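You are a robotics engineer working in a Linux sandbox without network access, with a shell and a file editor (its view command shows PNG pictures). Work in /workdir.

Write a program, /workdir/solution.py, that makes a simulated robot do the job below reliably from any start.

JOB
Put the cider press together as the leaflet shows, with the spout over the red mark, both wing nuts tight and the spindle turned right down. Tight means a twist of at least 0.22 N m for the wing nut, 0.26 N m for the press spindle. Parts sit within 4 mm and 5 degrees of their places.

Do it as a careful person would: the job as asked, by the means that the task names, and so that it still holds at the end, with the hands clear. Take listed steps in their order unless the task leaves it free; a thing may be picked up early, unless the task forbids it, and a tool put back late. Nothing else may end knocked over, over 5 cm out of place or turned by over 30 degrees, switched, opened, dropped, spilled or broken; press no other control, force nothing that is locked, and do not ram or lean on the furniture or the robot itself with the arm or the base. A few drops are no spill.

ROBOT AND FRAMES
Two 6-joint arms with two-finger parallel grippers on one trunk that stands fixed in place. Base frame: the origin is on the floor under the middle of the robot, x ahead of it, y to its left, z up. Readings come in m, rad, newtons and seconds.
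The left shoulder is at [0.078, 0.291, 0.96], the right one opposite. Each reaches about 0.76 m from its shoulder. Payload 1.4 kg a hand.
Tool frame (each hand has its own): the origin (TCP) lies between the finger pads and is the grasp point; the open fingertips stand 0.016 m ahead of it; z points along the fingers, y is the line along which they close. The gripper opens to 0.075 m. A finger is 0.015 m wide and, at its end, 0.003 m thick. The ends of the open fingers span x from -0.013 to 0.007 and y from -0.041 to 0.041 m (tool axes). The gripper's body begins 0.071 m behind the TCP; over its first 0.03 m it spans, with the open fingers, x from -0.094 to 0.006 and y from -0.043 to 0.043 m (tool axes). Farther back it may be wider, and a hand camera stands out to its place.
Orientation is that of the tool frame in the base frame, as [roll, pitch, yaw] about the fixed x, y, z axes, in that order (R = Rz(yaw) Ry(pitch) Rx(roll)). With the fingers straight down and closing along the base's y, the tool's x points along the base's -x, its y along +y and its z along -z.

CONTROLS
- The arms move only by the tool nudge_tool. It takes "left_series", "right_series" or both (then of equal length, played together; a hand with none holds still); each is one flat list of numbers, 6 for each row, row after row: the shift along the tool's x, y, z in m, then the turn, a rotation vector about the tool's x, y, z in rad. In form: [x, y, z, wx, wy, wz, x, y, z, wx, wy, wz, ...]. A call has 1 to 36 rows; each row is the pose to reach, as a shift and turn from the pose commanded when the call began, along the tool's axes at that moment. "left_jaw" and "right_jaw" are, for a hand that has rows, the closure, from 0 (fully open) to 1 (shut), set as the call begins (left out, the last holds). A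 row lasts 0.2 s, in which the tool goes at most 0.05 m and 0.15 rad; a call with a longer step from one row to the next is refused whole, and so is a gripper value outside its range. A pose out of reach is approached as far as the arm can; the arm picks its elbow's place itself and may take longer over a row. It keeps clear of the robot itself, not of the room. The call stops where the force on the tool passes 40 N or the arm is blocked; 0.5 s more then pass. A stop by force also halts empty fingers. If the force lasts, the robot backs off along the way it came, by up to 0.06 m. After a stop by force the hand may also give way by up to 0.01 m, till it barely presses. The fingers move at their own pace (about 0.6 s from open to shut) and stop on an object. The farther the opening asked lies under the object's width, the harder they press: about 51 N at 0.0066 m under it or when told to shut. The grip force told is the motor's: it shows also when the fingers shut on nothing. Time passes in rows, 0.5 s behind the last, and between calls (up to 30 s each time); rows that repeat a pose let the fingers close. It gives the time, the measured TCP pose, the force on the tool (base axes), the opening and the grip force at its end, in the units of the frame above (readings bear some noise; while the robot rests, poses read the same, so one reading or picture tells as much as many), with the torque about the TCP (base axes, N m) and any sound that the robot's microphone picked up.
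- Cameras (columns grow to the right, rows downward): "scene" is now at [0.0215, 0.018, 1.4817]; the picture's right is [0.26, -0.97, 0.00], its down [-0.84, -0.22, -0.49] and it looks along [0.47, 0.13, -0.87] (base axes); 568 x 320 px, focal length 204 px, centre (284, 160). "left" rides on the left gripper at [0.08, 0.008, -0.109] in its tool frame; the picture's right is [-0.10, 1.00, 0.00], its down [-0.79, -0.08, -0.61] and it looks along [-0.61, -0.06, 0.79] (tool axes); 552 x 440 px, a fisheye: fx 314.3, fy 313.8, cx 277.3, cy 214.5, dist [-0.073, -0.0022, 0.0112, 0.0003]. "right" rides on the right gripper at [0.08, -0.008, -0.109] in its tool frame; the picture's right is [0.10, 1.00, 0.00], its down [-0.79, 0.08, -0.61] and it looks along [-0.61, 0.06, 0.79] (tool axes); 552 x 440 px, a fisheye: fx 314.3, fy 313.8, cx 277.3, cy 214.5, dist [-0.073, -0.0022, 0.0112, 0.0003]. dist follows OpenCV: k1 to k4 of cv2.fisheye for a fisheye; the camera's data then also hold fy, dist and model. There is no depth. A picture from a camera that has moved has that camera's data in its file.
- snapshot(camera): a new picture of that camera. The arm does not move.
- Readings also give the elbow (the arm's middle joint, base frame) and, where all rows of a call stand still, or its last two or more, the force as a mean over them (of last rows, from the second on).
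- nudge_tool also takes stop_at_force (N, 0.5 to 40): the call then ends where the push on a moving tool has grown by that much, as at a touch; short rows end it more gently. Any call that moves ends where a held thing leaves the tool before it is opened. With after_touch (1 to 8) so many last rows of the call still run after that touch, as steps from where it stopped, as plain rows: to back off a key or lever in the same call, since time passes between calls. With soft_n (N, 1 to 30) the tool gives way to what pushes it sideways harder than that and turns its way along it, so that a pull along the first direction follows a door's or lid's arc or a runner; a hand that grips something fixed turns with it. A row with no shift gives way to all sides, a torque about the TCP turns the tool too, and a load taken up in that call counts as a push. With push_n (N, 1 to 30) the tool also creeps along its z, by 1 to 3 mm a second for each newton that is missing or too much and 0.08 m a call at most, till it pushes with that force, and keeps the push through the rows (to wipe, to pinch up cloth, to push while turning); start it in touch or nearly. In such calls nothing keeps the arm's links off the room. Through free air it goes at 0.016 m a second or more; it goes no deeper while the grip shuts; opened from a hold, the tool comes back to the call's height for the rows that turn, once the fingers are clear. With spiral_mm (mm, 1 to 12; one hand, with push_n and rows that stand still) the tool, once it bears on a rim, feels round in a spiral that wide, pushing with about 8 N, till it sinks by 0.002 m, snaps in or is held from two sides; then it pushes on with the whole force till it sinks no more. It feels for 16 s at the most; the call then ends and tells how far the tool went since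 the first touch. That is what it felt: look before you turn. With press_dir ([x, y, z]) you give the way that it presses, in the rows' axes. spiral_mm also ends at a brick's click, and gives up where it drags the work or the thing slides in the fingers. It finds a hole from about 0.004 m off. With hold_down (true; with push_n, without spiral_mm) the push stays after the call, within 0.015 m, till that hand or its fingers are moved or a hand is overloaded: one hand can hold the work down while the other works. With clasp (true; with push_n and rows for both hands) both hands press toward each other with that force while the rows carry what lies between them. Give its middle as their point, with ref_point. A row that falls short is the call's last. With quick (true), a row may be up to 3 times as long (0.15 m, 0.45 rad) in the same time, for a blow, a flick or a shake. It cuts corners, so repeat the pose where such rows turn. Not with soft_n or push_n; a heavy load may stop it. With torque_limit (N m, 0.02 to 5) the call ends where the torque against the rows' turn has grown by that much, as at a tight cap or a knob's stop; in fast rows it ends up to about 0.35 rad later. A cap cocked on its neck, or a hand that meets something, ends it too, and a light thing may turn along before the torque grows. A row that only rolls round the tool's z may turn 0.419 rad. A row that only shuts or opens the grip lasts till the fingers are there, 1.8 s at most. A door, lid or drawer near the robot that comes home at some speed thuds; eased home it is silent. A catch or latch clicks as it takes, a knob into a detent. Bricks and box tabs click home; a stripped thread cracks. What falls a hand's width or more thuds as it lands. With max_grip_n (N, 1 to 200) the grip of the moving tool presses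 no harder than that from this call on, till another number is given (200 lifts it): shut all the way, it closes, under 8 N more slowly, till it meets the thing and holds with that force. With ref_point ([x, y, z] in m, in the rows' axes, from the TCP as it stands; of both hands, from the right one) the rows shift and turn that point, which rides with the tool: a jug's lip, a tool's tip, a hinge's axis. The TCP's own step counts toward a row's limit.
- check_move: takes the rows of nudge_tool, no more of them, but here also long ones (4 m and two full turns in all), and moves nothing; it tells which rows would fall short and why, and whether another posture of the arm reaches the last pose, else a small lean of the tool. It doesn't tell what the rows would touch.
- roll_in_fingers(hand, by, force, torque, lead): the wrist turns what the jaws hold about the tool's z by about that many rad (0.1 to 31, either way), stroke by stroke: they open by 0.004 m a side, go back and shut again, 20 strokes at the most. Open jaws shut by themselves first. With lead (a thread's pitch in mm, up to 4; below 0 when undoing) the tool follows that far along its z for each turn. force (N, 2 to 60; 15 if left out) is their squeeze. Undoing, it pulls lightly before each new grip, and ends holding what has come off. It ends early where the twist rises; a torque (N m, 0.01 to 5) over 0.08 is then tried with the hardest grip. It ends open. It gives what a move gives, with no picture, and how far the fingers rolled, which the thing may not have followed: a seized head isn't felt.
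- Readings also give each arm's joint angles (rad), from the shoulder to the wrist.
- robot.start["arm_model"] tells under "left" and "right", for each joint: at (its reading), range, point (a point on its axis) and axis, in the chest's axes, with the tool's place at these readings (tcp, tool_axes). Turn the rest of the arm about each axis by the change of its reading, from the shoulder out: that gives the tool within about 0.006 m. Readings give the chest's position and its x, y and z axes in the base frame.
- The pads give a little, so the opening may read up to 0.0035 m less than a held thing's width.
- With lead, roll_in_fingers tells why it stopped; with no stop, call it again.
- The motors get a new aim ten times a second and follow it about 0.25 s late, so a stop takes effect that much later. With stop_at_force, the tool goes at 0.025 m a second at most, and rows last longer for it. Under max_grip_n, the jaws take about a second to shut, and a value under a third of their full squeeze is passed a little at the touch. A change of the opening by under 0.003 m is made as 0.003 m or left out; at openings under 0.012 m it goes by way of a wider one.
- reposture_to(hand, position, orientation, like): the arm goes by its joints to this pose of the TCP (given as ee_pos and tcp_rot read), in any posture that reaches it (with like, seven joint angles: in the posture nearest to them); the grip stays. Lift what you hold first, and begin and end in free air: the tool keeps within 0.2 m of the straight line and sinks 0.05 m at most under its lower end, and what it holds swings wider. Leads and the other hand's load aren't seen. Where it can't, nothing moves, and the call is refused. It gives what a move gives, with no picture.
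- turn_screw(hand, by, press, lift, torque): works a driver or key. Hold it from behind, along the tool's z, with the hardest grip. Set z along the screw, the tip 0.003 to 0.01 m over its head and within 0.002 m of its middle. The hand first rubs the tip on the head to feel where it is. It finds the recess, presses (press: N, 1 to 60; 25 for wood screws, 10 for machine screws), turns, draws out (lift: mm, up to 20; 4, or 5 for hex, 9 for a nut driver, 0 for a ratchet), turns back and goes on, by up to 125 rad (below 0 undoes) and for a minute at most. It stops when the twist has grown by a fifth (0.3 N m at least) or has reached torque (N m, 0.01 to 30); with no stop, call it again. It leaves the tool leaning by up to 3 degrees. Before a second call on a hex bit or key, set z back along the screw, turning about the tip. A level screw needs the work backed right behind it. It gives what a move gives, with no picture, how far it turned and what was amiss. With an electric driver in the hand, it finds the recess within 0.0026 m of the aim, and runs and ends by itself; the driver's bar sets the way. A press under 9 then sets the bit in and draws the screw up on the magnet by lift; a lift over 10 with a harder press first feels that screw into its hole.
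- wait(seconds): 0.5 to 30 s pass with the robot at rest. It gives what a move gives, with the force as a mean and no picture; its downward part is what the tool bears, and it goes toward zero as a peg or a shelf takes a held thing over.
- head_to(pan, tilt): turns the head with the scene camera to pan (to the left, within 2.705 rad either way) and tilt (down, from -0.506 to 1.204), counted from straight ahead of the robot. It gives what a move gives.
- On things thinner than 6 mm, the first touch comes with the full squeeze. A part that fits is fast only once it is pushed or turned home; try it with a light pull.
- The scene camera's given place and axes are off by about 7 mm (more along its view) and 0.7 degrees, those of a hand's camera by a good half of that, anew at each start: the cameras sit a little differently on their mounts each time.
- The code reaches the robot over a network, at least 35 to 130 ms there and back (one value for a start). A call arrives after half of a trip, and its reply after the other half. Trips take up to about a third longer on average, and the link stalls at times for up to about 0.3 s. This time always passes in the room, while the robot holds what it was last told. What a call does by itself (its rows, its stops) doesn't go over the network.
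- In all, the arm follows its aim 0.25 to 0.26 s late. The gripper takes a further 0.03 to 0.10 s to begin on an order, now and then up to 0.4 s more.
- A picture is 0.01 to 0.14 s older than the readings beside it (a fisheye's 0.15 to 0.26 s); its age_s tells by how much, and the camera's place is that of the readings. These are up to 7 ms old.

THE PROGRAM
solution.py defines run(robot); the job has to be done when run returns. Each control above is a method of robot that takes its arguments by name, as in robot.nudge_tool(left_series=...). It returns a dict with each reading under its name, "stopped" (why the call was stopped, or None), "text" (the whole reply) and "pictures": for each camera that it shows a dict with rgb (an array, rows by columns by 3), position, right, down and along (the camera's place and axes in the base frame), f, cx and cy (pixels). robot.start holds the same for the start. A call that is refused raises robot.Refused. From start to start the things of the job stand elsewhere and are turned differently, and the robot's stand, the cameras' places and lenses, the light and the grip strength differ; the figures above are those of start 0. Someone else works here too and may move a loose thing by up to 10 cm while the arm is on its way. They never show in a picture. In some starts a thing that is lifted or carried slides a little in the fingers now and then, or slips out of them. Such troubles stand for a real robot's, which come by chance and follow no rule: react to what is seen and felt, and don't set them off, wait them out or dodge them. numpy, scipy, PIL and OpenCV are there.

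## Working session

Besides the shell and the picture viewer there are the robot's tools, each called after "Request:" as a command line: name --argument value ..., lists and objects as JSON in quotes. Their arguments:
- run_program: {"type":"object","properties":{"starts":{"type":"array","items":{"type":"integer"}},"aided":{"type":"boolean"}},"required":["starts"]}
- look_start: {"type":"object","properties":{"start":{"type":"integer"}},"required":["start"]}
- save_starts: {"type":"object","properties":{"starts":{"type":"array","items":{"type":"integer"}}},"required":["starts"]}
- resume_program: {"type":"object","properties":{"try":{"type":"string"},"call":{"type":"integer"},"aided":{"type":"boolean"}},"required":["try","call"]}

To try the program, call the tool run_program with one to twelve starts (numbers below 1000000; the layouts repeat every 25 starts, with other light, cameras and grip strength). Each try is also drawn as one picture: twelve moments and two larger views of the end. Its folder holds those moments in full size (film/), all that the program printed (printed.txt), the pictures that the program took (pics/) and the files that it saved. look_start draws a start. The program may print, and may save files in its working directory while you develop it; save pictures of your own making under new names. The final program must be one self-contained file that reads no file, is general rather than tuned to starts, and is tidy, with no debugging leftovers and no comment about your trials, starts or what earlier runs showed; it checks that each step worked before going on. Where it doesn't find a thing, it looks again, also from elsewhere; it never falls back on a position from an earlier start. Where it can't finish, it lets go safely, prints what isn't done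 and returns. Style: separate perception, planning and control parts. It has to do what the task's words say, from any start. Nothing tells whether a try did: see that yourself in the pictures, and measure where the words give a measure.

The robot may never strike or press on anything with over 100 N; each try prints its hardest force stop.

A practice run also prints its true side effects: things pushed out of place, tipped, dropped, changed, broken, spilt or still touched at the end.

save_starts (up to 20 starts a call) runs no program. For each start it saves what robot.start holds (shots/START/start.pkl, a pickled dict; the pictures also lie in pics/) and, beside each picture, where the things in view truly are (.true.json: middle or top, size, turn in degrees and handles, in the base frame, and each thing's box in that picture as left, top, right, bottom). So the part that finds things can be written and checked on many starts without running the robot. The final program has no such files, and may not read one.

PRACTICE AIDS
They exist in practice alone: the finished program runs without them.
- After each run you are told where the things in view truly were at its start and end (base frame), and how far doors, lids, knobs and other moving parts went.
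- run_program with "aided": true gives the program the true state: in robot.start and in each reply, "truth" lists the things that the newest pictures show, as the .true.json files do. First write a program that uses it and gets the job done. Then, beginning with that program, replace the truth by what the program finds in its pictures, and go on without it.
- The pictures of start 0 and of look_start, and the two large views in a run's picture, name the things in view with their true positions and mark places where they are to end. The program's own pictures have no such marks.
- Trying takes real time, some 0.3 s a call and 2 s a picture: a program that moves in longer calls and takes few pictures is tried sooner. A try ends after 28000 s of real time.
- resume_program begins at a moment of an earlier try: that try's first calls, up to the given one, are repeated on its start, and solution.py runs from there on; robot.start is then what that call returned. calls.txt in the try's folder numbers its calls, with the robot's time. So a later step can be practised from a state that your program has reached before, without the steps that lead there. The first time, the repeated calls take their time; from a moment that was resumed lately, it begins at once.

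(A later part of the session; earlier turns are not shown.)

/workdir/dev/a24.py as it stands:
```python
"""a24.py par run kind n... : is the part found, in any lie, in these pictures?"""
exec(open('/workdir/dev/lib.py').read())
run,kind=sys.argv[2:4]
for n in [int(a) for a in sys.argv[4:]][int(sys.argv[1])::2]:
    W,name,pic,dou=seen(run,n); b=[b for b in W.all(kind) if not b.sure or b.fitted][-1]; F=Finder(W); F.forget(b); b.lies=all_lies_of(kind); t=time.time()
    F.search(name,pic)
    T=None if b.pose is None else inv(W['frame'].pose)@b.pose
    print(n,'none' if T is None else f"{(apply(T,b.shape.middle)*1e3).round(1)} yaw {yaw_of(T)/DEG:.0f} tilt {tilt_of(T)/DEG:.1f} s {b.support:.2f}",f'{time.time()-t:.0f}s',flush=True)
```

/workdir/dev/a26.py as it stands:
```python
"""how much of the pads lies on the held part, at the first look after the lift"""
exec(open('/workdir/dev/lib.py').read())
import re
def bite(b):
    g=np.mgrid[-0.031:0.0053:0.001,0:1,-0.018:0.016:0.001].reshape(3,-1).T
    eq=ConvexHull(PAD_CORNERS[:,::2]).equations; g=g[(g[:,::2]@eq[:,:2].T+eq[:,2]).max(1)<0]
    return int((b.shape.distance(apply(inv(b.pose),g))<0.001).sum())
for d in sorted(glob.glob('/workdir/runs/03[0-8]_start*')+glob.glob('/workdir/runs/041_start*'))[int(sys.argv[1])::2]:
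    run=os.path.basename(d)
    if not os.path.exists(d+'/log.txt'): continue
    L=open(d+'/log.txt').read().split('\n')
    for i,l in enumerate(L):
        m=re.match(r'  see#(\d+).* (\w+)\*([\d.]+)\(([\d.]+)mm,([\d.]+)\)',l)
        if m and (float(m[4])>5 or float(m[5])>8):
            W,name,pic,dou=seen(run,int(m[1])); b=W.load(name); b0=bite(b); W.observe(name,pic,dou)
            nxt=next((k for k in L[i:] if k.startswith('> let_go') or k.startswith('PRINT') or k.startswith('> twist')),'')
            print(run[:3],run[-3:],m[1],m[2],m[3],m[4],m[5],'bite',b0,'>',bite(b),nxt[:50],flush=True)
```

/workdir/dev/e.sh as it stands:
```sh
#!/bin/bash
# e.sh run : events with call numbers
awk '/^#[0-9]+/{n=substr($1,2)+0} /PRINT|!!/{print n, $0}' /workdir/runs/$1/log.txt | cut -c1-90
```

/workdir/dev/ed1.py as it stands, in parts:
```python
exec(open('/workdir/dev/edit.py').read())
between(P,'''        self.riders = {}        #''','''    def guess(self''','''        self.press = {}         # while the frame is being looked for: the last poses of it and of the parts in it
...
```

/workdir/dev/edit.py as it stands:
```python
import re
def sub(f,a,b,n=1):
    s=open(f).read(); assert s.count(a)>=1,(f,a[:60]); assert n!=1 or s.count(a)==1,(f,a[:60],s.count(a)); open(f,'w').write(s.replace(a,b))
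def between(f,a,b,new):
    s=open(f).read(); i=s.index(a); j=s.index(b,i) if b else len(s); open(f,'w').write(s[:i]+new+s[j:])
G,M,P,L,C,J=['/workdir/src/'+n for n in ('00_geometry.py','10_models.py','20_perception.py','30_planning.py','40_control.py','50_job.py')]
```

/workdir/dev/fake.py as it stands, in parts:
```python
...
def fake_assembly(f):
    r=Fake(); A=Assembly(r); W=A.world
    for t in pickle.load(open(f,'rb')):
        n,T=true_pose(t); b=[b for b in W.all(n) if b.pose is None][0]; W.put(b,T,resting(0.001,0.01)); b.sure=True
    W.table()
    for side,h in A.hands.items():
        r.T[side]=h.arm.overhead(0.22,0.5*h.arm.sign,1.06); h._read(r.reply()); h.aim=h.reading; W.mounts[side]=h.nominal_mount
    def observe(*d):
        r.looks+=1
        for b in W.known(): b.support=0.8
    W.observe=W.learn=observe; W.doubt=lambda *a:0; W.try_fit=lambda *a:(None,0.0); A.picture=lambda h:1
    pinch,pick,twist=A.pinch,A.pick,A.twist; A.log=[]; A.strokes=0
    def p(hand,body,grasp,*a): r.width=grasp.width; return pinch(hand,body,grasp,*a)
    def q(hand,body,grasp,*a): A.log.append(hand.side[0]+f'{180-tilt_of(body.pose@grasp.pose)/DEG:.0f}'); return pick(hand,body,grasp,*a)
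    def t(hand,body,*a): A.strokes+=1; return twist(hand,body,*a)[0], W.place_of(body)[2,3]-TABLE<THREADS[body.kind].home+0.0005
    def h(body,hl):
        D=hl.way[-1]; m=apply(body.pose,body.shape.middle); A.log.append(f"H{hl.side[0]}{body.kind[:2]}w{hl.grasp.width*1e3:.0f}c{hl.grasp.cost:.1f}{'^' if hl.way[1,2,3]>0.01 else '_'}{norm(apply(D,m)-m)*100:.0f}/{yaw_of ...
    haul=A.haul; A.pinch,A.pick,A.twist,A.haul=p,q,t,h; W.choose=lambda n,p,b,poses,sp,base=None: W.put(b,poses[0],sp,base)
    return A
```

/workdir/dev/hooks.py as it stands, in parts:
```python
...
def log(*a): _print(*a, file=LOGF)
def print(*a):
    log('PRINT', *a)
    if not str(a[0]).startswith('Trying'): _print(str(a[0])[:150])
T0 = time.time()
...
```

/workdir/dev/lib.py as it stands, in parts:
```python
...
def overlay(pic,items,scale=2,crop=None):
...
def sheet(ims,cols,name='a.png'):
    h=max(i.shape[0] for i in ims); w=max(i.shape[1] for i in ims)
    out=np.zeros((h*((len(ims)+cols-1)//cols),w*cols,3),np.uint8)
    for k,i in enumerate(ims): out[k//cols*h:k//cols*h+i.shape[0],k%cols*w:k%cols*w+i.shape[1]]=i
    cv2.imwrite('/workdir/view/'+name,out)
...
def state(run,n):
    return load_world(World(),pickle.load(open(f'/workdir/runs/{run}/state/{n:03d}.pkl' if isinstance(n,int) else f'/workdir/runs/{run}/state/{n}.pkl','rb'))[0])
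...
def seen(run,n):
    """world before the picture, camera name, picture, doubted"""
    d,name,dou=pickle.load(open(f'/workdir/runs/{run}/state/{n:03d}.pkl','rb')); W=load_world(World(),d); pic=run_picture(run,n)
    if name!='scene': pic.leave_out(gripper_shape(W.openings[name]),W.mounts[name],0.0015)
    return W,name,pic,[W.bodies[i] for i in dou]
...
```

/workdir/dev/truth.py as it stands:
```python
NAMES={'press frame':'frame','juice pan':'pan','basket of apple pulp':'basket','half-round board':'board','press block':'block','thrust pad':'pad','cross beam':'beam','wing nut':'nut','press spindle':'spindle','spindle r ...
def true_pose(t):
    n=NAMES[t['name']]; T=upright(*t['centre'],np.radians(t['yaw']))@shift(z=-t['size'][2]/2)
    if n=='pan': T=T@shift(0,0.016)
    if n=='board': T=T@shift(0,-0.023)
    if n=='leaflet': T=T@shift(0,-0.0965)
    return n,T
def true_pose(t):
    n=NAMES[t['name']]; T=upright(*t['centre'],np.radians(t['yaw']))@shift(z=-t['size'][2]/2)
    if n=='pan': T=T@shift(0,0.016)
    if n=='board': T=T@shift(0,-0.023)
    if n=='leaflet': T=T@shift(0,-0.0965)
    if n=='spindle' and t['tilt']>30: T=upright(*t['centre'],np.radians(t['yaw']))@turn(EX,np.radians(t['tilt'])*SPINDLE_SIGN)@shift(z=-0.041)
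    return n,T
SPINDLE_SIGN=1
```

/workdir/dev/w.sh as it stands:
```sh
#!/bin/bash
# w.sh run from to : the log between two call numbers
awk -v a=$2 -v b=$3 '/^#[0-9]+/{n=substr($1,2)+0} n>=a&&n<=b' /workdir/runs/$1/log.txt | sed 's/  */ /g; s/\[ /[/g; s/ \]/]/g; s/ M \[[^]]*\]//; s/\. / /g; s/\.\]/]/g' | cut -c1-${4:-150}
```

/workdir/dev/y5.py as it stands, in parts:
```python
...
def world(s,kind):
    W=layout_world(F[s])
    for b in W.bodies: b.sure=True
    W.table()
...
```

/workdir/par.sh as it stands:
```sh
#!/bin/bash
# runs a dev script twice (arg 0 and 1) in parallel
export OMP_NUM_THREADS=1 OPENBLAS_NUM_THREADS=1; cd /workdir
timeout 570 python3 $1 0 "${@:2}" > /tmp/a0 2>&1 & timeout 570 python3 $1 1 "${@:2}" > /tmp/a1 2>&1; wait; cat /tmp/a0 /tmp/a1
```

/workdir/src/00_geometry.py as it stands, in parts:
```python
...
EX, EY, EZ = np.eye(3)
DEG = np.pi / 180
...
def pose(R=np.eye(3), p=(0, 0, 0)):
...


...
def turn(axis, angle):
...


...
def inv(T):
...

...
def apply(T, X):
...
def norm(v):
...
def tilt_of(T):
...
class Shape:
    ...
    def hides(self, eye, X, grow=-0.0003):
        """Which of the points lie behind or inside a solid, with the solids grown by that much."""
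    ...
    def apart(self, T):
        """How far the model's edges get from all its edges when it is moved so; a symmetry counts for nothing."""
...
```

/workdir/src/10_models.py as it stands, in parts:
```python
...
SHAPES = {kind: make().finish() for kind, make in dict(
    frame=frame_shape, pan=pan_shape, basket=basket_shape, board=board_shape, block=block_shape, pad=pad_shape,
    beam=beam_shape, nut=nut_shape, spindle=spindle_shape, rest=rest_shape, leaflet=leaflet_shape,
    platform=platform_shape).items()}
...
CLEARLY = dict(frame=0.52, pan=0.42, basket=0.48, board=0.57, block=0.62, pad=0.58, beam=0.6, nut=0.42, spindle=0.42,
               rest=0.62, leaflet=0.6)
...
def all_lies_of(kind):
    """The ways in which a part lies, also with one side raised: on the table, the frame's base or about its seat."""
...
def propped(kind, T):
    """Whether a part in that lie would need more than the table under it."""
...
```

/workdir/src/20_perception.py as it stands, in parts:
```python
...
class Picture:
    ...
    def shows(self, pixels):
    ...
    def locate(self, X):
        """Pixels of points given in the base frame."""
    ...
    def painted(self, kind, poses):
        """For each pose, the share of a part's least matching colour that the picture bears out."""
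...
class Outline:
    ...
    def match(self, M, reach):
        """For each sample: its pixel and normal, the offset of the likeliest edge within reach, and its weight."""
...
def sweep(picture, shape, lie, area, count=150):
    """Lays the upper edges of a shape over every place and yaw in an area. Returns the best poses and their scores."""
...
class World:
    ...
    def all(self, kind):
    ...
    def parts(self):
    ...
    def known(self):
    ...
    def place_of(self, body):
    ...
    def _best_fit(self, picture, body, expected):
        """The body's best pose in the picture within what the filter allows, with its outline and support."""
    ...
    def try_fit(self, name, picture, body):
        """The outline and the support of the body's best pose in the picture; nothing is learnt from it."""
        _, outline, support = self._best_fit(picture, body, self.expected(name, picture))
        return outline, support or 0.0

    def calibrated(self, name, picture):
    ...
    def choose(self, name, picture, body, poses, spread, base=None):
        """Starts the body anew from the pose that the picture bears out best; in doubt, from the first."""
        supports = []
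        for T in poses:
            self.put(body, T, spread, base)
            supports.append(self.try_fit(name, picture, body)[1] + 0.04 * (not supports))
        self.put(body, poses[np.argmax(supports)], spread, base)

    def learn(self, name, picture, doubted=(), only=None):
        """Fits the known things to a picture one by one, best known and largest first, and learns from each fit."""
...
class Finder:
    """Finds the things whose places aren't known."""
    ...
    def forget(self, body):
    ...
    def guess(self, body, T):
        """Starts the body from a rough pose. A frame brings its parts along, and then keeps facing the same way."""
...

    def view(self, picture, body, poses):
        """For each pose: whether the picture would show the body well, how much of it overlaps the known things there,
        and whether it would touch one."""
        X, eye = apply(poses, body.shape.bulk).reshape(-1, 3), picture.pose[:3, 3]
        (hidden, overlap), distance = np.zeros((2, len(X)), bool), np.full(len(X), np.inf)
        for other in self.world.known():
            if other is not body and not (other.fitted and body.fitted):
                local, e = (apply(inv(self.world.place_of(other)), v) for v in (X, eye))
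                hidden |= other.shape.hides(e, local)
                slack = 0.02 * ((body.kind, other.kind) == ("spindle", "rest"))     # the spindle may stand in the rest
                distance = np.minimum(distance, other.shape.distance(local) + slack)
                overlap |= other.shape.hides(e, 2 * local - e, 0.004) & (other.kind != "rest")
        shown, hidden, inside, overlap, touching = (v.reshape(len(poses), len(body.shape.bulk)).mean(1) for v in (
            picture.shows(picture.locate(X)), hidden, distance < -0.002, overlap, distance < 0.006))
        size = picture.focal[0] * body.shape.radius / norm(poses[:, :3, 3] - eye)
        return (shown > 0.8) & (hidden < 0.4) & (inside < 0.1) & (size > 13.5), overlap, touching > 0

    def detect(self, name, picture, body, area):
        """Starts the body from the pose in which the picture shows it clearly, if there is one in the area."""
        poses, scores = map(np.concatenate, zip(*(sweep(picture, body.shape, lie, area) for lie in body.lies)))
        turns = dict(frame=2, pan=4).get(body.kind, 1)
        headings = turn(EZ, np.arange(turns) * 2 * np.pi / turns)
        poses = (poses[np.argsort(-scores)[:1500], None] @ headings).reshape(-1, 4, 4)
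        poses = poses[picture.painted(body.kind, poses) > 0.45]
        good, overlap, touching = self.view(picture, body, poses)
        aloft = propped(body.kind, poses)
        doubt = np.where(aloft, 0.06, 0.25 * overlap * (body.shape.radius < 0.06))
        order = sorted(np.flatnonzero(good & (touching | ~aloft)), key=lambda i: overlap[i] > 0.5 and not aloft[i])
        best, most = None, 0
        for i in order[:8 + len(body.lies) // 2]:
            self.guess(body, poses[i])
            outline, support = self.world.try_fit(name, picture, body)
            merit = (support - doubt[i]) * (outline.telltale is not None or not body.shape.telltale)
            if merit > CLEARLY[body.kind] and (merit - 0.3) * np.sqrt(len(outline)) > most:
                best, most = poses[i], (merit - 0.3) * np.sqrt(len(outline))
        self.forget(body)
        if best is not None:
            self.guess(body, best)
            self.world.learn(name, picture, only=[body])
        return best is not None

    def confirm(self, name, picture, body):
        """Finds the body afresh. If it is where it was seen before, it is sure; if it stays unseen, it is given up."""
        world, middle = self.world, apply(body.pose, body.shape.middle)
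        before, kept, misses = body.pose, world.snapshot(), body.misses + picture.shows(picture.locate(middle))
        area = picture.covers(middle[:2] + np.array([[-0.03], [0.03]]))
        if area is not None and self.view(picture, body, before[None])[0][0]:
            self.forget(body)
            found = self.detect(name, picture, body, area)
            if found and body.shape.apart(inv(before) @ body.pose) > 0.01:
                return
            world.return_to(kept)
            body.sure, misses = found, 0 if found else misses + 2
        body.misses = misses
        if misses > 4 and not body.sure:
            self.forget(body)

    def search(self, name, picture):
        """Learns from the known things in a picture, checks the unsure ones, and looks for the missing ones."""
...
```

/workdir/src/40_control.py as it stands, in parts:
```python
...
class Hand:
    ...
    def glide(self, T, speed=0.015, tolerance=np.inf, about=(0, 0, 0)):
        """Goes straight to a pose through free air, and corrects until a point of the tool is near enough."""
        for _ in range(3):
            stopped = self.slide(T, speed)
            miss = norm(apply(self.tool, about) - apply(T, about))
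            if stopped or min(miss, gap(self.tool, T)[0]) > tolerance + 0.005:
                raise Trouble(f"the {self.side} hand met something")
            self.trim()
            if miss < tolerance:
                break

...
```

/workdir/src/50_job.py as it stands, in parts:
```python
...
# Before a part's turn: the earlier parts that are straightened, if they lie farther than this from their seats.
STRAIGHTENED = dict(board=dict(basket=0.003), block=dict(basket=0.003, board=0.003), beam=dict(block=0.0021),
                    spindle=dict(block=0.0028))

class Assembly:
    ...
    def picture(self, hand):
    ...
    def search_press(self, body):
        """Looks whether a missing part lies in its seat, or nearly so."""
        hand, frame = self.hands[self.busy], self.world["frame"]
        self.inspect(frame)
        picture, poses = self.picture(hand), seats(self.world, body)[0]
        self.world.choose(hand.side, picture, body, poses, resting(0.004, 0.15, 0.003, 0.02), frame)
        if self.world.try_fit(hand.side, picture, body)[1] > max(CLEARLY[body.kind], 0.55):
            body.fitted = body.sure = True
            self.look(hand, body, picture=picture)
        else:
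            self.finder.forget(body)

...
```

```bash
cd /workdir && for r in 030 031 034 036 038 041; do echo $r $(ls runs/${r}_*/pics 2>/dev/null | wc -l); done; df -h /workdir | tail -1; sed -i "s/if not os.path.exists(d+'\/log.txt'): continue/if not os.path.exists(d+'\/log.txt') or len(glob.glob(d+'\/pics\/*'))<50: continue/" dev/a26.py; ./par.sh dev/a26.py 2>&1 | sort | cut -c1-120
```

```text
030 0
031 0
034 4217
036 3891
038 3795
041 3839
/dev/vda        252G   13G   69G  16% /
034 207 41 pan 0.62 6.6 2.7 bite 307 > 179 > let_go pan [-0.4  0.6 26.4] yaw -0 tilt 0.2 TRUE
034 209 158 pan 0.52 5.8 3.9 bite 301 > 295 > let_go pan [ 0.6  0.4 26.3] yaw -0 tilt 0.2 TRUE
034 209 36 pan 0.55 5.1 4.4 bite 337 > 338 PRINT Trying again: the left arm was stopped on it
034 211 139 boa 0.71 15.9 4.0 bite 167 > 1 > let_go board [ -1.6  -1.  102. ] yaw 0 tilt 0.4 
034 212 82 pan 0.57 5.7 4.7 bite 326 > 337 > let_go pan [-0.7  1.8 26.1] yaw -0 tilt 0.3 TRUE
034 213 40 pan 0.48 6.8 5.1 bite 302 > 306 > let_go pan [ 0.5  1.  26.2] yaw -0 tilt 0.1 TRUE
034 213 43 pan 0.58 5.1 0.5 bite 306 > 308 > let_go pan [ 0.5  1.  26.2] yaw -0 tilt 0.1 TRUE
034 217 416 nut 0.63 12.7 1.5 bite 70 > 70 > let_go nut [ 191.1 -108.4    0.8] yaw -59 tilt 0
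034 217 418 nut 0.54 12.2 1.9 bite 70 > 70 > let_go nut [ 191.1 -108.4    0.8] yaw -59 tilt 0
034 217 887 spi 0.61 5.5 4.4 bite 200 > 191 > twist 68 of 68 limit 0.17 firm False 
034 218 311 blo 0.72 6.2 1.2 bite 289 > 291 > let_go block [  0.5  -1.2 134.2] yaw -2 tilt 0.1
034 219 36 pan 0.60 5.4 3.5 bite 332 > 325 > let_go pan [ 75.9 179.5   0.5] yaw -59 tilt 0.2 
036 220 364 nut 0.39 6.0 0.4 bite 127 > 126 > let_go nut [263.1 -72.9  -2.9] yaw 97 tilt 1.3 T
036 221 606 nut 0.50 11.0 4.2 bite 177 > 41 PRINT Trying again: the nut isn't where it should 
036 223 222 blo 0.78 11.7 1.2 bite 236 > 238 > let_go block [ -0.8   1.8 134.5] yaw 178 tilt 0.
036 223 35 pan 0.56 6.1 1.0 bite 301 > 300 > let_go pan [-0.1  0.4 26.6] yaw -0 tilt 0.3 TRUE
036 224 183 blo 0.86 5.2 2.5 bite 236 > 146 > let_go block [289.3  12.8   0.2] yaw -98 tilt 0.
036 224 33 pan 0.51 7.8 5.2 bite 317 > 293 > let_go pan [-0.1  1.7 26.1] yaw 0 tilt 0.4 TRUE 
036 234 214 blo 0.60 8.8 3.6 bite 239 > 81 > let_go block [ -0.1  -1.5 134. ] yaw 178 tilt 0.
036 234 32 pan 0.52 6.2 4.5 bite 318 > 305 > let_go pan [-0.5 -0.3 26.3] yaw -0 tilt 0.2 TRUE
036 241 278 bea 0.83 6.1 0.7 bite 236 > 236 > let_go beam [291.1   5.    0.5] yaw 107 tilt 0.2
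036 241 326 nut 0.62 5.3 0.4 bite 45 > 43 > twist 29 of 30 limit 0.17 firm False 
036 241 62 pan 0.54 10.8 1.8 bite 306 > 308 > let_go pan [-0.8 -1.2 27.3] yaw -0 tilt 0.7 TRUE
036 242 203 blo 0.82 8.2 1.5 bite 258 > 258 > let_go block [ -0.1  -0.1 134.5] yaw 178 tilt 0.
038 244 202 boa 0.75 5.3 1.2 bite 180 > 179 > let_go board [ -0.    1.4 102.7] yaw 179 tilt 0.
038 244 46 pan 0.62 6.1 5.6 bite 326 > 321 > let_go pan [ 55.7 178.5   0.6] yaw 72 tilt 0.5 T
038 244 48 pan 0.61 11.7 1.3 bite 321 > 322 > let_go pan [ 55.7 178.5   0.6] yaw 72 tilt 0.5 T
038 251 42 pan 0.49 8.8 6.3 bite 270 > 266 > let_go pan [ 0.8  0.8 26.5] yaw 0 tilt 0.1 TRUE 
038 260 189 boa 0.73 7.2 1.4 bite 418 > 247 > let_go board [  0.8  -0.9 102.2] yaw 180 tilt 0.
038 260 35 pan 0.56 7.1 5.9 bite 331 > 319 > let_go pan [-0.5 -0.7 26. ] yaw -0 tilt 0.7 TRUE
038 260 38 pan 0.48 12.8 2.5 bite 319 > 135 > let_go pan [-0.5 -0.7 26. ] yaw -0 tilt 0.7 TRUE
038 260 42 pan 0.56 10.7 2.5 bite 135 > 101 > let_go pan [-0.5 -0.7 26. ] yaw -0 tilt 0.7 TRUE
038 260 46 pan 0.55 8.4 3.1 bite 101 > 99 > let_go pan [-0.5 -0.7 26. ] yaw -0 tilt 0.7 TRUE
038 260 76 bas 0.56 5.3 0.7 bite 238 > 238 > let_go basket [ 0.4  2.6 29.9] yaw 162 tilt 0.3 
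038 261 247 pad 0.60 5.1 0.6 bite 130 > 130 > let_go pad [  0.   -0.5 150.3] yaw -135 tilt 0.1
038 261 744 spi 0.60 5.4 1.3 bite 162 > 162 > twist 58 of 58 limit 0.17 firm False 
038 266 47 pan 0.53 7.0 2.3 bite 333 > 319 > let_go pan [-0.2 -2.8 27.5] yaw -0 tilt 0.6 TRUE
038 266 98 pan 0.58 6.7 6.0 bite 331 > 314 > let_go pan [-0.2  0.5 27. ] yaw 0 tilt 0.6 TRUE 
041 272 170 boa 0.76 6.5 0.7 bite 307 > 307 > let_go board [342.9  31.9   1.2] yaw 50 tilt 0.2
041 272 41 pan 0.57 6.0 5.1 bite 339 > 331 > let_go pan [-0.9  0.5 26.4] yaw 0 tilt 0.3 TRUE 
041 276 35 pan 0.53 5.7 0.6 bite 277 > 278 > let_go pan [ 0.5  1.4 26.3] yaw 0 tilt 0.2 TRUE 
041 286 107 bas 0.60 5.9 3.6 bite 226 > 225 > let_go basket [-0.3  0.4 30.1] yaw -90 tilt 0.2 
041 286 63 pan 0.58 5.3 0.7 bite 294 > 168 > let_go pan [ 0.7  0.3 26.5] yaw 0 tilt 0.0 TRUE 
041 288 39 pan 0.47 5.2 3.8 bite 303 > 306 > let_go pan [ 0.3  0.4 26.3] yaw 0 tilt 0.2 TRUE 
041 288 92 bas 0.55 6.1 3.4 bite 222 > 213 > let_go basket [ 1.2 -1.8 30.4] yaw 180 tilt 0.1 
041 289 39 pan 0.58 6.7 0.9 bite 314 > 186 > let_go pan [ 0.5  0.2 26.2] yaw 0 tilt 0.1 TRUE 
041 289 82 bas 0.56 18.0 8.7 bite 239 > 163 PRINT Trying again: the basket slipped out of the 
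041 293 94 bas 0.59 5.7 1.1 bite 248 > 168 > let_go basket [-0.3  1.1 30.3] yaw 36 tilt 0.1 T
```

```bash
cd /workdir && python3 - <<'E'
exec(open('dev/edit.py').read())
sub(P,'''        """The outline and the support of the body's best pose in the picture; nothing is learnt from it."""
        _, outline, support = self._best_fit(picture, body, self.expected(name, picture))
        return outline, support or 0.0
''','''        """The body's best pose in the picture, with its outline and support; nothing is learnt from it."""
        expected = self.expected(name, picture)
        M, outline, support = self._best_fit(picture, body, expected)
        return body.pose @ inv(expected[body][0]) @ M, outline, support or 0.0
''')
sub(P,"supports.append(self.try_fit(name, picture, body)[1] + 0.04","supports.append(self.try_fit(name, picture, body)[2] + 0.04")
sub(P,'''        doubt = np.where(aloft, 0.06, 0.25 * overlap * (body.shape.radius < 0.06))
''','''        doubt = np.where(aloft, 0.06, 0.25 * overlap) if body.shape.radius < 0.06 else 0.02 * aloft
''')
sub(P,'''            self.guess(body, poses[i])
            outline, support = self.world.try_fit(name, picture, body)
            merit''','''            for _ in range(3):
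                self.guess(body, poses[i])
                fit, outline, support = self.world.try_fit(name, picture, body)
                if not aloft[i] or support < CLEARLY[body.kind] - 0.12:
                    break
                poses[i] = fit
            merit''')
E
sed -i 's/W.try_fit=lambda \*a:(None,0.0);//' dev/fake.py
python3 -c "
exec(open('dev/lib.py').read())
print({k:round(s.radius,3) for k,s in SHAPES.items()})"; grep -n "def tipped" -A3 src/00_geometry.py; grep -n "def apart" -A8 src/00_geometry.py
./par.sh dev/a24.py 041_start289 basket 88 90 92 94 96 99 101 103 105 107 109 111 113 116 118 120
```

```text
{'frame': np.float64(0.185), 'pan': np.float64(0.097), 'basket': np.float64(0.073), 'board': np.float64(0.054), 'block': np.float64(0.045), 'pad': np.float64(0.02), 'beam': np.float64(0.123), 'nut': np.float64(0.024), 'spindle': np.float64(0.053), 'rest': np.float64(0.058), 'leaflet': np.float64(0.259), 'platform': np.float64(0.448)}
105:def tipped(T):
106-    return tilt_of(T) > 0.5
107-
108-
226:    def apart(self, T):
227-        """How far the model's edges get from all its edges when it is moved so; a symmetry counts for nothing."""
228-        return cKDTree(self.samples[:, 0]).query(apply(T, self.samples[:, 0]))[0].max()
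229-
230-    def finish(self):
231-        """Notes the model's extent."""
232-        points = self.samples[:, 0]
233-        self.middle = (points.min(0) + points.max(0)) / 2
234-        self.radius = norm(points - self.middle).max() + 0.002
88 none 15s
92 [-4.8 17.5 85.6] yaw -150 tilt 10.9 s 0.53 12s
96 [-4.9 16.3 85. ] yaw -153 tilt 11.0 s 0.60 12s
101 [-5.1 15.9 85.5] yaw -127 tilt 11.0 s 0.52 14s
105 [-4.4 15.1 84.7] yaw 25 tilt 10.9 s 0.66 12s
109 [-5.  16.  84.4] yaw -92 tilt 10.7 s 0.58 12s
113 [-4.6 16.8 84.4] yaw 43 tilt 11.3 s 0.54 12s
118 [-4.6 16.4 85. ] yaw -17 tilt 10.8 s 0.54 10s
90 none 12s
94 none 11s
99 [-5.5 16.6 84.2] yaw 91 tilt 11.3 s 0.53 12s
103 [-4.9 15.5 84.3] yaw -149 tilt 11.0 s 0.59 13s
107 none 14s
111 none 11s
116 [28.8 89.  62.4] yaw -19 tilt 70.2 s 0.51 8s
120 none 10s
```

```bash
cd /workdir && cat > dev/a27.py <<'E'
"""are parts found in their seats by the general search? uses the inspect pictures"""
exec(open('/workdir/dev/lib.py').read())
import re
for st in sys.argv[2:][int(sys.argv[1])::2]:
    run='041_start'+st; cnt={}
    for l in open(f'/workdir/runs/{run}/log.txt'):
        m=re.match(r'  see#(\d+)',l)
        if m: n=int(m[1])
        kind=l.split()[2] if l.startswith('> sits') else None
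        if l.startswith('> see_screw'):
            W=state(run,n); kind=[b for b in W.parts() if b.fitted][-1].kind; key=sum(b.fitted for b in W.parts()); cnt[key]=cnt.get(key,0)+1
            if cnt[key] not in (1,6): kind=None
        if kind:
            W,name,pic,dou=seen(run,n); b=[b for b in W.all(kind) if b.fitted][-1]; T0=b.pose; F=Finder(W); F.forget(b); b.lies=all_lies_of(kind); t=time.time()
            F.search(name,pic)
            print(st,n,kind,'none' if b.pose is None else f"apart {b.shape.apart(inv(T0)@b.pose)*1e3:.1f} tilt {tilt_of(b.pose)/DEG:.1f} s {b.support or 0:.2f}",f'{time.time()-t:.0f}s',flush=True)
E
./par.sh dev/a27.py 291 287
```

```text
291 57 pan apart 0.3 tilt 0.1 s 0.66 15s
291 104 basket apart 1.7 tilt 0.1 s 0.59 12s
291 131 board apart 241.2 tilt 0.7 s 0.80 15s
291 162 board apart 2.0 tilt 1.4 s 0.85 20s
291 185 block apart 14.5 tilt 10.3 s 0.72 13s
291 208 pad apart 131.4 tilt 88.3 s 0.66 6s
291 253 beam apart 1.7 tilt 0.7 s 0.88 11s
291 280 nut none 4s
291 320 nut none 5s
291 505 nut apart 338.7 tilt 46.4 s 0.74 11s
291 545 nut apart 3.8 tilt 1.1 s 0.65 12s
291 674 spindle apart 376.7 tilt 62.5 s 0.51 5s
291 713 spindle apart 5.9 tilt 2.5 s 0.64 7s
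287 57 pan apart 1.9 tilt 1.3 s 0.68 16s
287 104 basket apart 1.9 tilt 0.5 s 0.56 13s
287 131 board apart 1.8 tilt 1.0 s 0.79 17s
287 162 board apart 4.7 tilt 2.4 s 0.79 16s
287 206 block apart 2.1 tilt 1.2 s 0.73 8s
287 231 pad apart 10.5 tilt 5.3 s 0.67 7s
287 261 beam apart 1.5 tilt 0.8 s 0.87 14s
287 343 nut apart 247.1 tilt 84.9 s 0.53 5s
287 382 nut none 4s
287 556 nut apart 228.5 tilt 145.7 s 0.60 10s
287 597 nut none 10s
287 737 spindle none 3s
287 776 spindle apart 4.3 tilt 1.7 s 0.58 7s
```

```bash
cd /workdir && python3 - <<'E'
exec(open('dev/edit.py').read())
between(P,'    def view(self, picture, body, poses):','    def confirm(self','''    def view(self, picture, body, poses):
        """For each pose: whether the picture would show the body well, how much of it overlaps the known things there,
        and whether it would touch one that can bear it."""
        X, eye = apply(poses, body.shape.bulk).reshape(-1, 3), picture.pose[:3, 3]
        hidden, overlap, inside, touching = marks = np.zeros((4, len(X)), bool)
        for other in self.world.known():
            if other is not body and not (other.fitted and body.fitted):
                local, e = (apply(inv(self.world.place_of(other)), v) for v in (X, eye))
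                slack = 0.02 * ((body.kind, other.kind) == ("spindle", "rest"))     # the spindle may stand in the rest
                distance = other.shape.distance(local) + slack
                hidden |= other.shape.hides(e, local)
                overlap |= other.shape.hides(e, 2 * local - e, 0.004) & (other.kind != "rest")
                inside |= distance < -0.002
                touching |= (distance < 0.006) & (other.kind not in ("leaflet", "platform"))
        shown, hidden, overlap, inside, touching = (v.reshape(len(poses), len(body.shape.bulk)).mean(1)
                                                    for v in (picture.shows(picture.locate(X)), *marks))
        size = picture.focal[0] * body.shape.radius / norm(poses[:, :3, 3] - eye)
        return (shown > 0.8) & (hidden < 0.4) & (inside < 0.1) & (size > 13.5), overlap, touching > 0

    def try_pose(self, name, picture, body, T, rounds):
        """Fits the body from a rough pose, and in further rounds from that fit, as long as it is promising."""
        self.guess(body, T)
        fit, outline, support = self.world.try_fit(name, picture, body)
        if rounds > 1 and support > CLEARLY[body.kind] - 0.12:
            return self.try_pose(name, picture, body, fit, rounds - 1)
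        return T, outline, support

    def detect(self, name, picture, body, area):
        """Starts the body from the pose in which the picture shows it clearly, if there is one in the area."""
        poses, scores = map(np.concatenate, zip(*(sweep(picture, body.shape, lie, area) for lie in body.lies)))
        turns = dict(frame=2, pan=4).get(body.kind, 1)
        headings = turn(EZ, np.arange(turns) * 2 * np.pi / turns)
        poses = (poses[np.argsort(-scores)[:1500], None] @ headings).reshape(-1, 4, 4)
        poses = poses[picture.painted(body.kind, poses) > 0.45]
        good, overlap, touching = self.view(picture, body, poses)
        aloft, large = propped(body.kind, poses), body.shape.radius > 0.06
        doubt = 0.02 * aloft if large else np.where(aloft, 0.06, 0.25 * overlap)
        order = sorted(np.flatnonzero(good & (touching | ~aloft)), key=lambda i: overlap[i] > 0.5 and not aloft[i])
        best, most = None, 0
        for i in order[:8 + len(body.lies) // 2]:
            T, outline, support = self.try_pose(name, picture, body, poses[i], 3 if large and aloft[i] else 1)
            merit = (support - doubt[i]) * (outline.telltale is not None or not body.shape.telltale)
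            if merit > CLEARLY[body.kind] and (merit - 0.3) * np.sqrt(len(outline)) > most:
                best, most = T, (merit - 0.3) * np.sqrt(len(outline))
        self.forget(body)
        if best is not None:
            self.guess(body, best)
            self.world.learn(name, picture, only=[body])
        return best is not None

''')
sub(J,"if self.world.try_fit(hand.side, picture, body)[1] > max","if self.world.try_fit(hand.side, picture, body)[2] > max")
sub(J,'''STRAIGHTENED = dict(board=dict(basket=0.003), block=dict(basket=0.003, board=0.003), beam=dict(block=0.0021),
                    spindle=dict(block=0.0028))''','''STRAIGHTENED = dict(basket=dict(pan=0.003), board=dict(pan=0.003, basket=0.003), block=dict(basket=0.003, board=0.003),
                    beam=dict(block=0.0021), spindle=dict(block=0.0028))''')
E
sed -i 's/W.doubt=lambda \*a:0;/W.doubt=lambda *a:0; W.try_fit=lambda *a:(None,None,0.0);/' dev/fake.py
./par.sh dev/a27.py 291 287
```

```text
291 57 pan apart 0.3 tilt 0.1 s 0.66 16s
291 104 basket apart 2.1 tilt 0.1 s 0.58 12s
291 131 board apart 231.8 tilt 2.8 s 0.74 12s
291 162 board apart 1.2 tilt 1.0 s 0.87 14s
291 185 block apart 3.9 tilt 1.5 s 0.70 11s
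291 208 pad none 5s
291 253 beam apart 2.1 tilt 0.7 s 0.88 11s
291 280 nut none 4s
291 320 nut none 4s
291 505 nut apart 327.2 tilt 133.6 s 0.49 7s
291 545 nut apart 6.0 tilt 0.6 s 0.61 8s
291 674 spindle none 5s
291 713 spindle apart 3.2 tilt 0.6 s 0.57 7s
287 57 pan apart 1.9 tilt 1.3 s 0.68 16s
287 104 basket apart 1.9 tilt 0.5 s 0.56 13s
287 131 board apart 1.7 tilt 0.9 s 0.79 12s
287 162 board apart 3.1 tilt 2.1 s 0.80 13s
287 206 block apart 1.6 tilt 1.1 s 0.73 8s
287 231 pad apart 7.2 tilt 13.7 s 0.66 6s
287 261 beam apart 1.5 tilt 0.8 s 0.87 14s
287 343 nut none 5s
287 382 nut none 3s
287 556 nut apart 229.7 tilt 140.0 s 0.51 7s
287 597 nut none 7s
287 737 spindle none 3s
287 776 spindle none 7s
```

```bash
cd /workdir && sed -n 150,238p src/00_geometry.py | grep -n "bulk" ; cat > dev/a28.py <<'E'
exec(open('/workdir/dev/lib.py').read())
ims=[]
for st,n,kind in [('291',131,'board'),('291',505,'nut'),('287',556,'nut')]:
    W,name,pic,dou=seen('041_start'+st,n); b=[b for b in W.all(kind) if b.fitted][-1]; T0=b.pose; F=Finder(W); F.forget(b); b.lies=all_lies_of(kind); F.search(name,pic)
    print(b.pose[:3,3],[o.pose[:3,3] for o in W.all(kind)],F.view(pic,b,b.pose[None]))
    ims.append(overlay(pic,[(b.shape,inv(pic.pose)@b.pose)],1.2))
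sheet(ims,3)
E
python3 dev/a28.py
```

```text
87:        self.bulk = np.vstack([sparse, self.middle + (sparse[::3] - self.middle) * [0.5, 0.5, 1]])
[ 0.368 -0.007  0.758] [array([ 0.368, -0.007,  0.758]), array([ 0.367, -0.016,  0.74 ])] (array([ True]), array([1.]), array([ True]))
[0.653 0.106 0.78 ] [array([0.457, 0.089, 0.94 ]), array([0.653, 0.106, 0.78 ])] (array([ True]), array([1.]), array([ True]))
[0.511 0.236 0.757] [array([0.416, 0.029, 0.94 ]), array([0.511, 0.236, 0.757])] (array([ True]), array([1.]), array([ True]))
```

View /workdir/view/a.png

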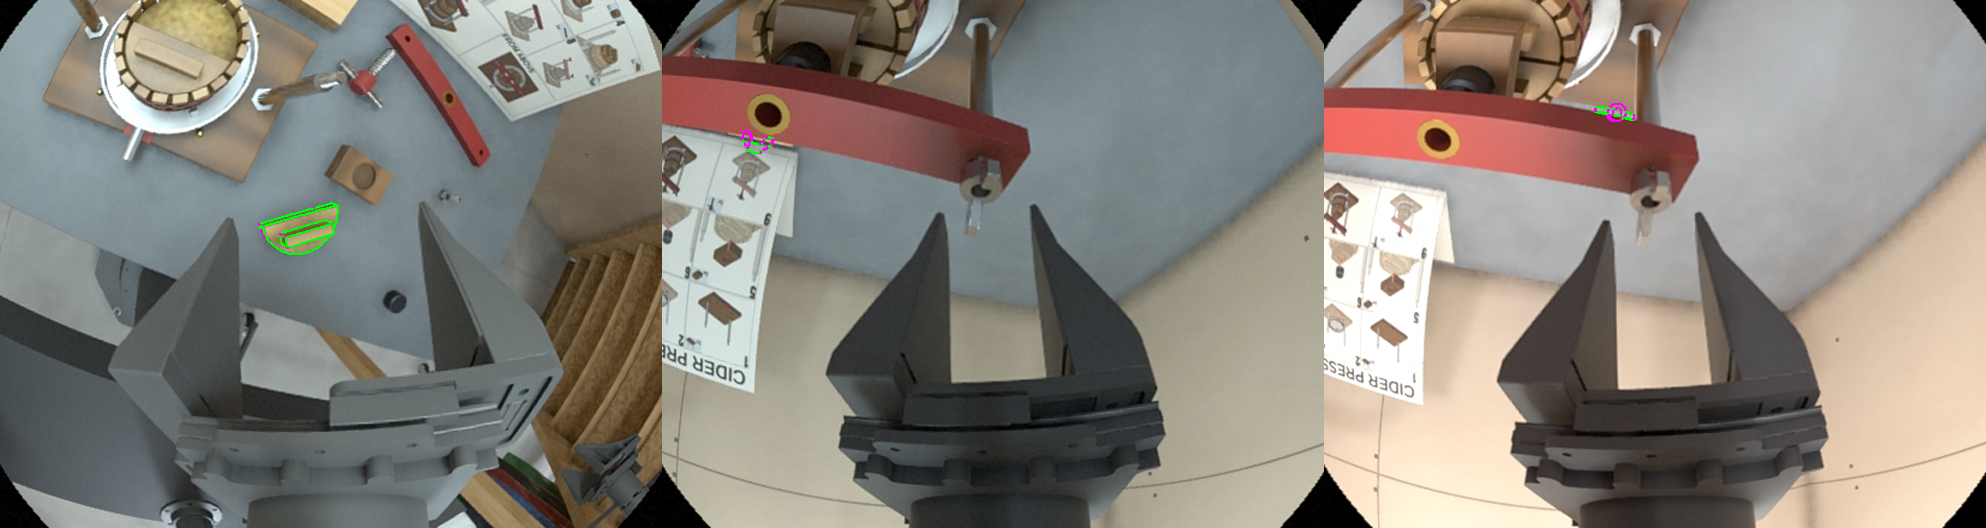

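```bash
cd /workdir && python3 - <<'E'
exec(open('dev/edit.py').read())
sub(P,'''                distance = other.shape.distance(local) + slack
                hidden |= other.shape.hides(e, local)
                overlap |= other.shape.hides(e, 2 * local - e, 0.004) & (other.kind != "rest")
''','''                distance, in_line = other.shape.distance(local) + slack, other.shape.hides(e, 2 * local - e, 0.004)
                hidden |= in_line if other.kind == body.kind else other.shape.hides(e, local)
                overlap |= in_line & (other.kind != "rest")
''')
E
python3 dev/a28.py; for s in 272 276 286 287 288 293 294 314; do echo == $s; dev/e.sh 041_start$s; awk '/^#[0-9]+/{n=substr($1,2)+0} /sits .* False/{print n, $0}' runs/041_start$s/log.txt; done
```

```text
[0.455 0.193 0.838] [array([0.455, 0.193, 0.838]), array([ 0.367, -0.016,  0.74 ])] (array([False]), array([1.]), array([ True]))
[0.653 0.106 0.78 ] [array([0.457, 0.089, 0.94 ]), array([0.653, 0.106, 0.78 ])] (array([ True]), array([1.]), array([ True]))
[0.511 0.236 0.757] [array([0.416, 0.029, 0.94 ]), array([0.511, 0.236, 0.757])] (array([ True]), array([1.]), array([ True]))
== 272
78 PRINT Trying again: the basket isn't where it should be.
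909 PRINT The press is put together, and both nuts and the spindle are tight.
== 276
357 PRINT Trying again: the nut calls for another grasp.
666 PRINT The press is put together, and both nuts and the spindle are tight.
== 286
959 PRINT The press is put together, and both nuts and the spindle are tight.
309 > sits beam False 
== 287
753 !! screw_down: a pose is out of the left arm's reach
753 PRINT Trying again: a pose is out of the left arm's reach.
882 PRINT The press is put together, and both nuts and the spindle are tight.
== 288
70 !! line_up: the left hand met something
70 PRINT Trying again: the left hand met something.
157 PRINT Trying again: the board slipped out of the fingers.
887 PRINT The press is put together, and both nuts and the spindle are tight.
== 293
32 PRINT Trying again: the pan slipped out of the fingers.
49 PRINT Trying again: the pan slipped out of the fingers.
942 PRINT The press is put together, and both nuts and the spindle are tight.
179 > sits board False 
266 > sits block False 
== 294
682 PRINT Trying again: the spindle slipped out of the fingers.
694 !! haul: the right hand met something
694 PRINT Trying again: the right hand met something.
898 PRINT The press is put together, and both nuts and the spindle are tight.
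== 314
86 PRINT Trying again: the board isn't where it should be.
713 PRINT The press is put together, and both nuts and the spindle are tight.
171 > sits board False 
```

```bash
cd /workdir && dev/w.sh 041_start272 70 80 170; echo; dev/w.sh 041_start286 296 330 170 | grep -v "^#3[0-9][0-9] .* n[23] "; echo; dev/w.sh 041_start288 62 74 170
```

```text
#71 151s l n3 [-0.2 -0 4] [-0 -0 0] F [0 0 -1] w 2.9 
#72 152s l n2 [0.4 0 -1.1] [0.2 0 0] F [1 0 -1] w 2.9 
#73 153s l n1 [0 0 0] [0 0 0] {'jaw': 0.75} F [-8 3 0] w 18.8 
#74 155s l n6 [1.4 -2 -40.8] [0.4 -0.1 -0.1] F [1 0 -3] w 18.8 
 see#75 fra0.69 lea0.95 pan0.58 bas0.62 res0.86 blo0.82 spi0.46 0.8s
> let_go pan [-0.9 0.5 26.4] yaw 0 tilt 0.3 TRUE [-2 1 26] yaw 0 tilt 0 
#76 161s l n20 [-17.6 -104.3 -117.2] [-49.8 7.5 -10.9] {'jaw': 0.0} F [4 -2 2] w 75.1 
 see#77 fra0.57 lea0.88 pan0.63 bas0.63 bea0.88 res0.83 boa0.77 blo0.87 spi0.46 0.5s
> inspect pan [-0.9 0.8 26.5] yaw 0 tilt 0.2 TRUE [-2 1 26] yaw 0 tilt 0 
> sits pan True 
== saved fit2 call 77
> keep_at pan done at 161s real 261 cpu 49 
> transfer basket l w7 lean 30 final True 
#78 165s l n11 [55.3 53.4 180] [32.1 -4.9 -48.5] {'jaw': 0.69} F [-11 0 -1] w 23.5 
 see#79 fra0.77 lea0.78 pan0.58 bas0.10 bea0.70 res0.82 boa0.72 boa0.67 spi0.41 1.6s
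PRINT Trying again: the basket isn't where it should be.
#80 169s l n8 [-93.8 2 -171.2] [-17.9 -10.1 -27] F [8 0 3] w 23.5 

#296 540s l n27 [-78.4 222.1 -193.4] [37.4 -1.1 72.7] F [10 -2 2] w 31.7 
 see#297 fra0.72 lea0.91 pan0.62 bas0.54 bea*0.69(4.7mm,3.7) res0.88 blo0.64 nut0.51 0.8s
#298 543s l n6 [3.7 -2.5 10] [0.8 -4.1 -0.4] F [8 -3 -2] w 31.7 
#299 544s l n2 [-0.8 0.3 -0] [0.1 -0.3 0.1] F [4 -2 -3] w 31.7 
 see#301 fra0.71 lea0.91 pan0.65 bas0.57 bea*0.72(0.5mm,0.1) res0.88 boa0.85 blo0.84 nut0.51 0.5s
> line_up [-0.6 0.3 212.2] yaw -0 tilt 0.7 
#302 548s l n6 [5.7 -1.1 8.2] [0.1 -0.1 -0.4] F [1 0 0] w 31.7 
 see#303 fra0.67 lea0.93 pan0.63 bas0.56 bea*0.72(0.5mm,0.1) res0.88 boa0.93 blo0.81 nut0.46 0.5s
> enters True [-0.1 0.3 202.7] yaw -0 tilt 0.3 
#304 550s l n7 [12.7 -1.6 17.5] [-0 0 -0.1] F [8 -2 5] w 31.7 
#306 552s l n1 [0 0 0] [0 0 0] {'jaw': 0.36} F [3 -2 0] w 47.7 
#307 554s l n6 [-2.9 3.3 -39.3] [0.2 -1.1 0] F [-8 -1 -4] w 47.7 
 see#308 fra0.70 lea0.89 pan0.73 bas0.59 bea0.75(1.2mm,0.2) res0.88 boa0.78 blo0.80 nut0.44 nut0.50 0.7s
> let_go beam [0.6 0.7 182.7] yaw -0 tilt 0.3 TRUE [1 1 182] yaw 180 tilt 0 
#309 561s l n23 [-98.4 55.3 -15.9] [-29.5 -16.7 -136.6] {'jaw': 0.0} F [1 1 1] w 74.7 
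 see#310 fra0.60(1.3mm,0.1) lea0.55(1.7mm,0.1) pan0.69(1.4mm,0.1) bas0.59(1.8mm,0.1) bea0.77(2.6mm,0.1) res0.92 boa0.59(1.7mm,0.9) blo0.59(2.0mm,0.1) spi0.47(2.8mm,0.6) 1
> inspect beam [3.2 1.2 182.6] yaw -0 tilt 0.2 TRUE [1 1 182] yaw 180 tilt 0 
> sits beam False 
> transfer beam l w32 lean 15 final True 
#311 565s l n9 [6.2 83.5 45.4] [-19.9 5.1 -36.1] {'jaw': 0.36} F [8 -2 3] w 47.7 
 see#312 fra0.68 lea0.83 pan0.73(1.1mm,0.2) bas0.61(1.8mm,0.1) bea0.86(2.6mm,0.1) res0.92 boa0.78 boa0.67(1.2mm,0.3) blo0.70(2.1mm,0.2) spi0.43 1.8s
#313 569s l n4 [-9.2 7.7 17.8] [-0.4 -0.9 -1.3] F [-2 1 0] w 47.7 
#314 570s l n5 [-1.6 0.7 20.2] [0.1 -0.2 0] F [-3 1 -1] w 47.7 
 see#315 fra0.79 lea0.80 pan0.69 bas0.61 bea0.81 res0.93 boa0.65 blo0.70 spi0.49 0.5s
#318 575s l n1 [0 0 0] [0 0 0] {'max_grip_n': 5, 'jaw': 1.0} F [-8 2 0] w 32.1 
#319 576s l n1 [0 0 0] [0 0 0] {'max_grip_n': 200, 'jaw': 1.0} F [5 -1 4] w 31.9 
#320 579s l n8 [11.9 -2.9 -40] [-0.2 -0.3 -0.5] F [-7 2 -6] w 31.9 
 see#321 fra0.80 lea0.77 pan0.68 bas0.64 bea*0.80(1.1mm,1.5) res0.92 boa0.92 boa0.82 blo0.57 spi0.43 0.4s
 see#323 fra0.78 lea0.75 pan0.72 bas0.65 bea*0.79(1.5mm,0.3) res0.92 boa0.93 boa0.69 blo0.58 spi0.43 0.6s
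#324 583s l n4 [-2.1 0.6 8.6] [0.3 1.1 -0] F [9 -2 -1] w 31.9 
 see#327 fra0.76 lea0.79 pan0.71 bas0.59 bea*0.83(0.9mm,0.2) res0.93 boa0.61 blo0.60 spi0.46 0.3s
> line_up [-0.1 -1.3 209.2] yaw 0 tilt 0.4 
#328 587s l n5 [-2.5 0.2 7.1] [-0.1 0.2 0] F [2 -1 -1] w 31.9 
 see#329 fra0.79 lea0.77 pan0.73 bas0.63 bea*0.83(0.4mm,0.2) res0.92 boa0.60 blo0.53 spi0.47 0.4s
> enters True [-0.2 -0.7 205.2] yaw -0 tilt 0.5 
#330 589s l n7 [-7.1 1.8 20.8] [-0.1 0.1 -0.1] F [7 -2 3] w 31.9 

#63 140s l n2 [-1.1 2.8 1.4] [-0.2 0 -0.3] F [-9 -2 1] w 22.6 
#64 142s l n1 [0 0 0] [0 0 0] {'max_grip_n': 5, 'jaw': 1.0} F [7 -1 4] w 8.1 
#65 143s l n1 [0 0 0] [0 0 0] {'max_grip_n': 200, 'jaw': 1.0} F [7 0 4] w 8.1 
#66 144s l n6 [-16.9 1.5 -25.5] [-0.2 -0.1 0.1] F [-10 -1 -5] w 8.1 
 see#67 bas*0.55(4.6mm,2.7) 0.4s
#68 152s l n22 [332.1 -26.3 -221.4] [20.2 -2 30.1] F [0 -1 -3] w 8.4 
 see#69 fra0.83 lea0.39 pan0.51 bas*0.52(1.8mm,1.0) bea0.88 boa0.81 spi0.51 pad0.68 0.5s
#70 154s l n5 [1.3 -4.5 7] [1.9 -0.8 -1.5] F [3 -2 -2] w 8.1 
!! line_up: the left hand met something
PRINT Trying again: the left hand met something.
#71 163s l n34 [-259.9 258.2 164.2] [-17.6 0.3 -29.4] F [-12 -1 -6] w 7.7 
 see#72 bas*0.53(3.6mm,1.2) 0.7s
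#73 165s l n5 [7.5 -3.2 20.1] [-0.1 -1.7 0.2] F [11 1 -1] w 7.7 
#74 166s l n3 [1.4 0.2 4.5] [-0.1 -0.6 0.1] F [0 0 0] w 7.7 
```

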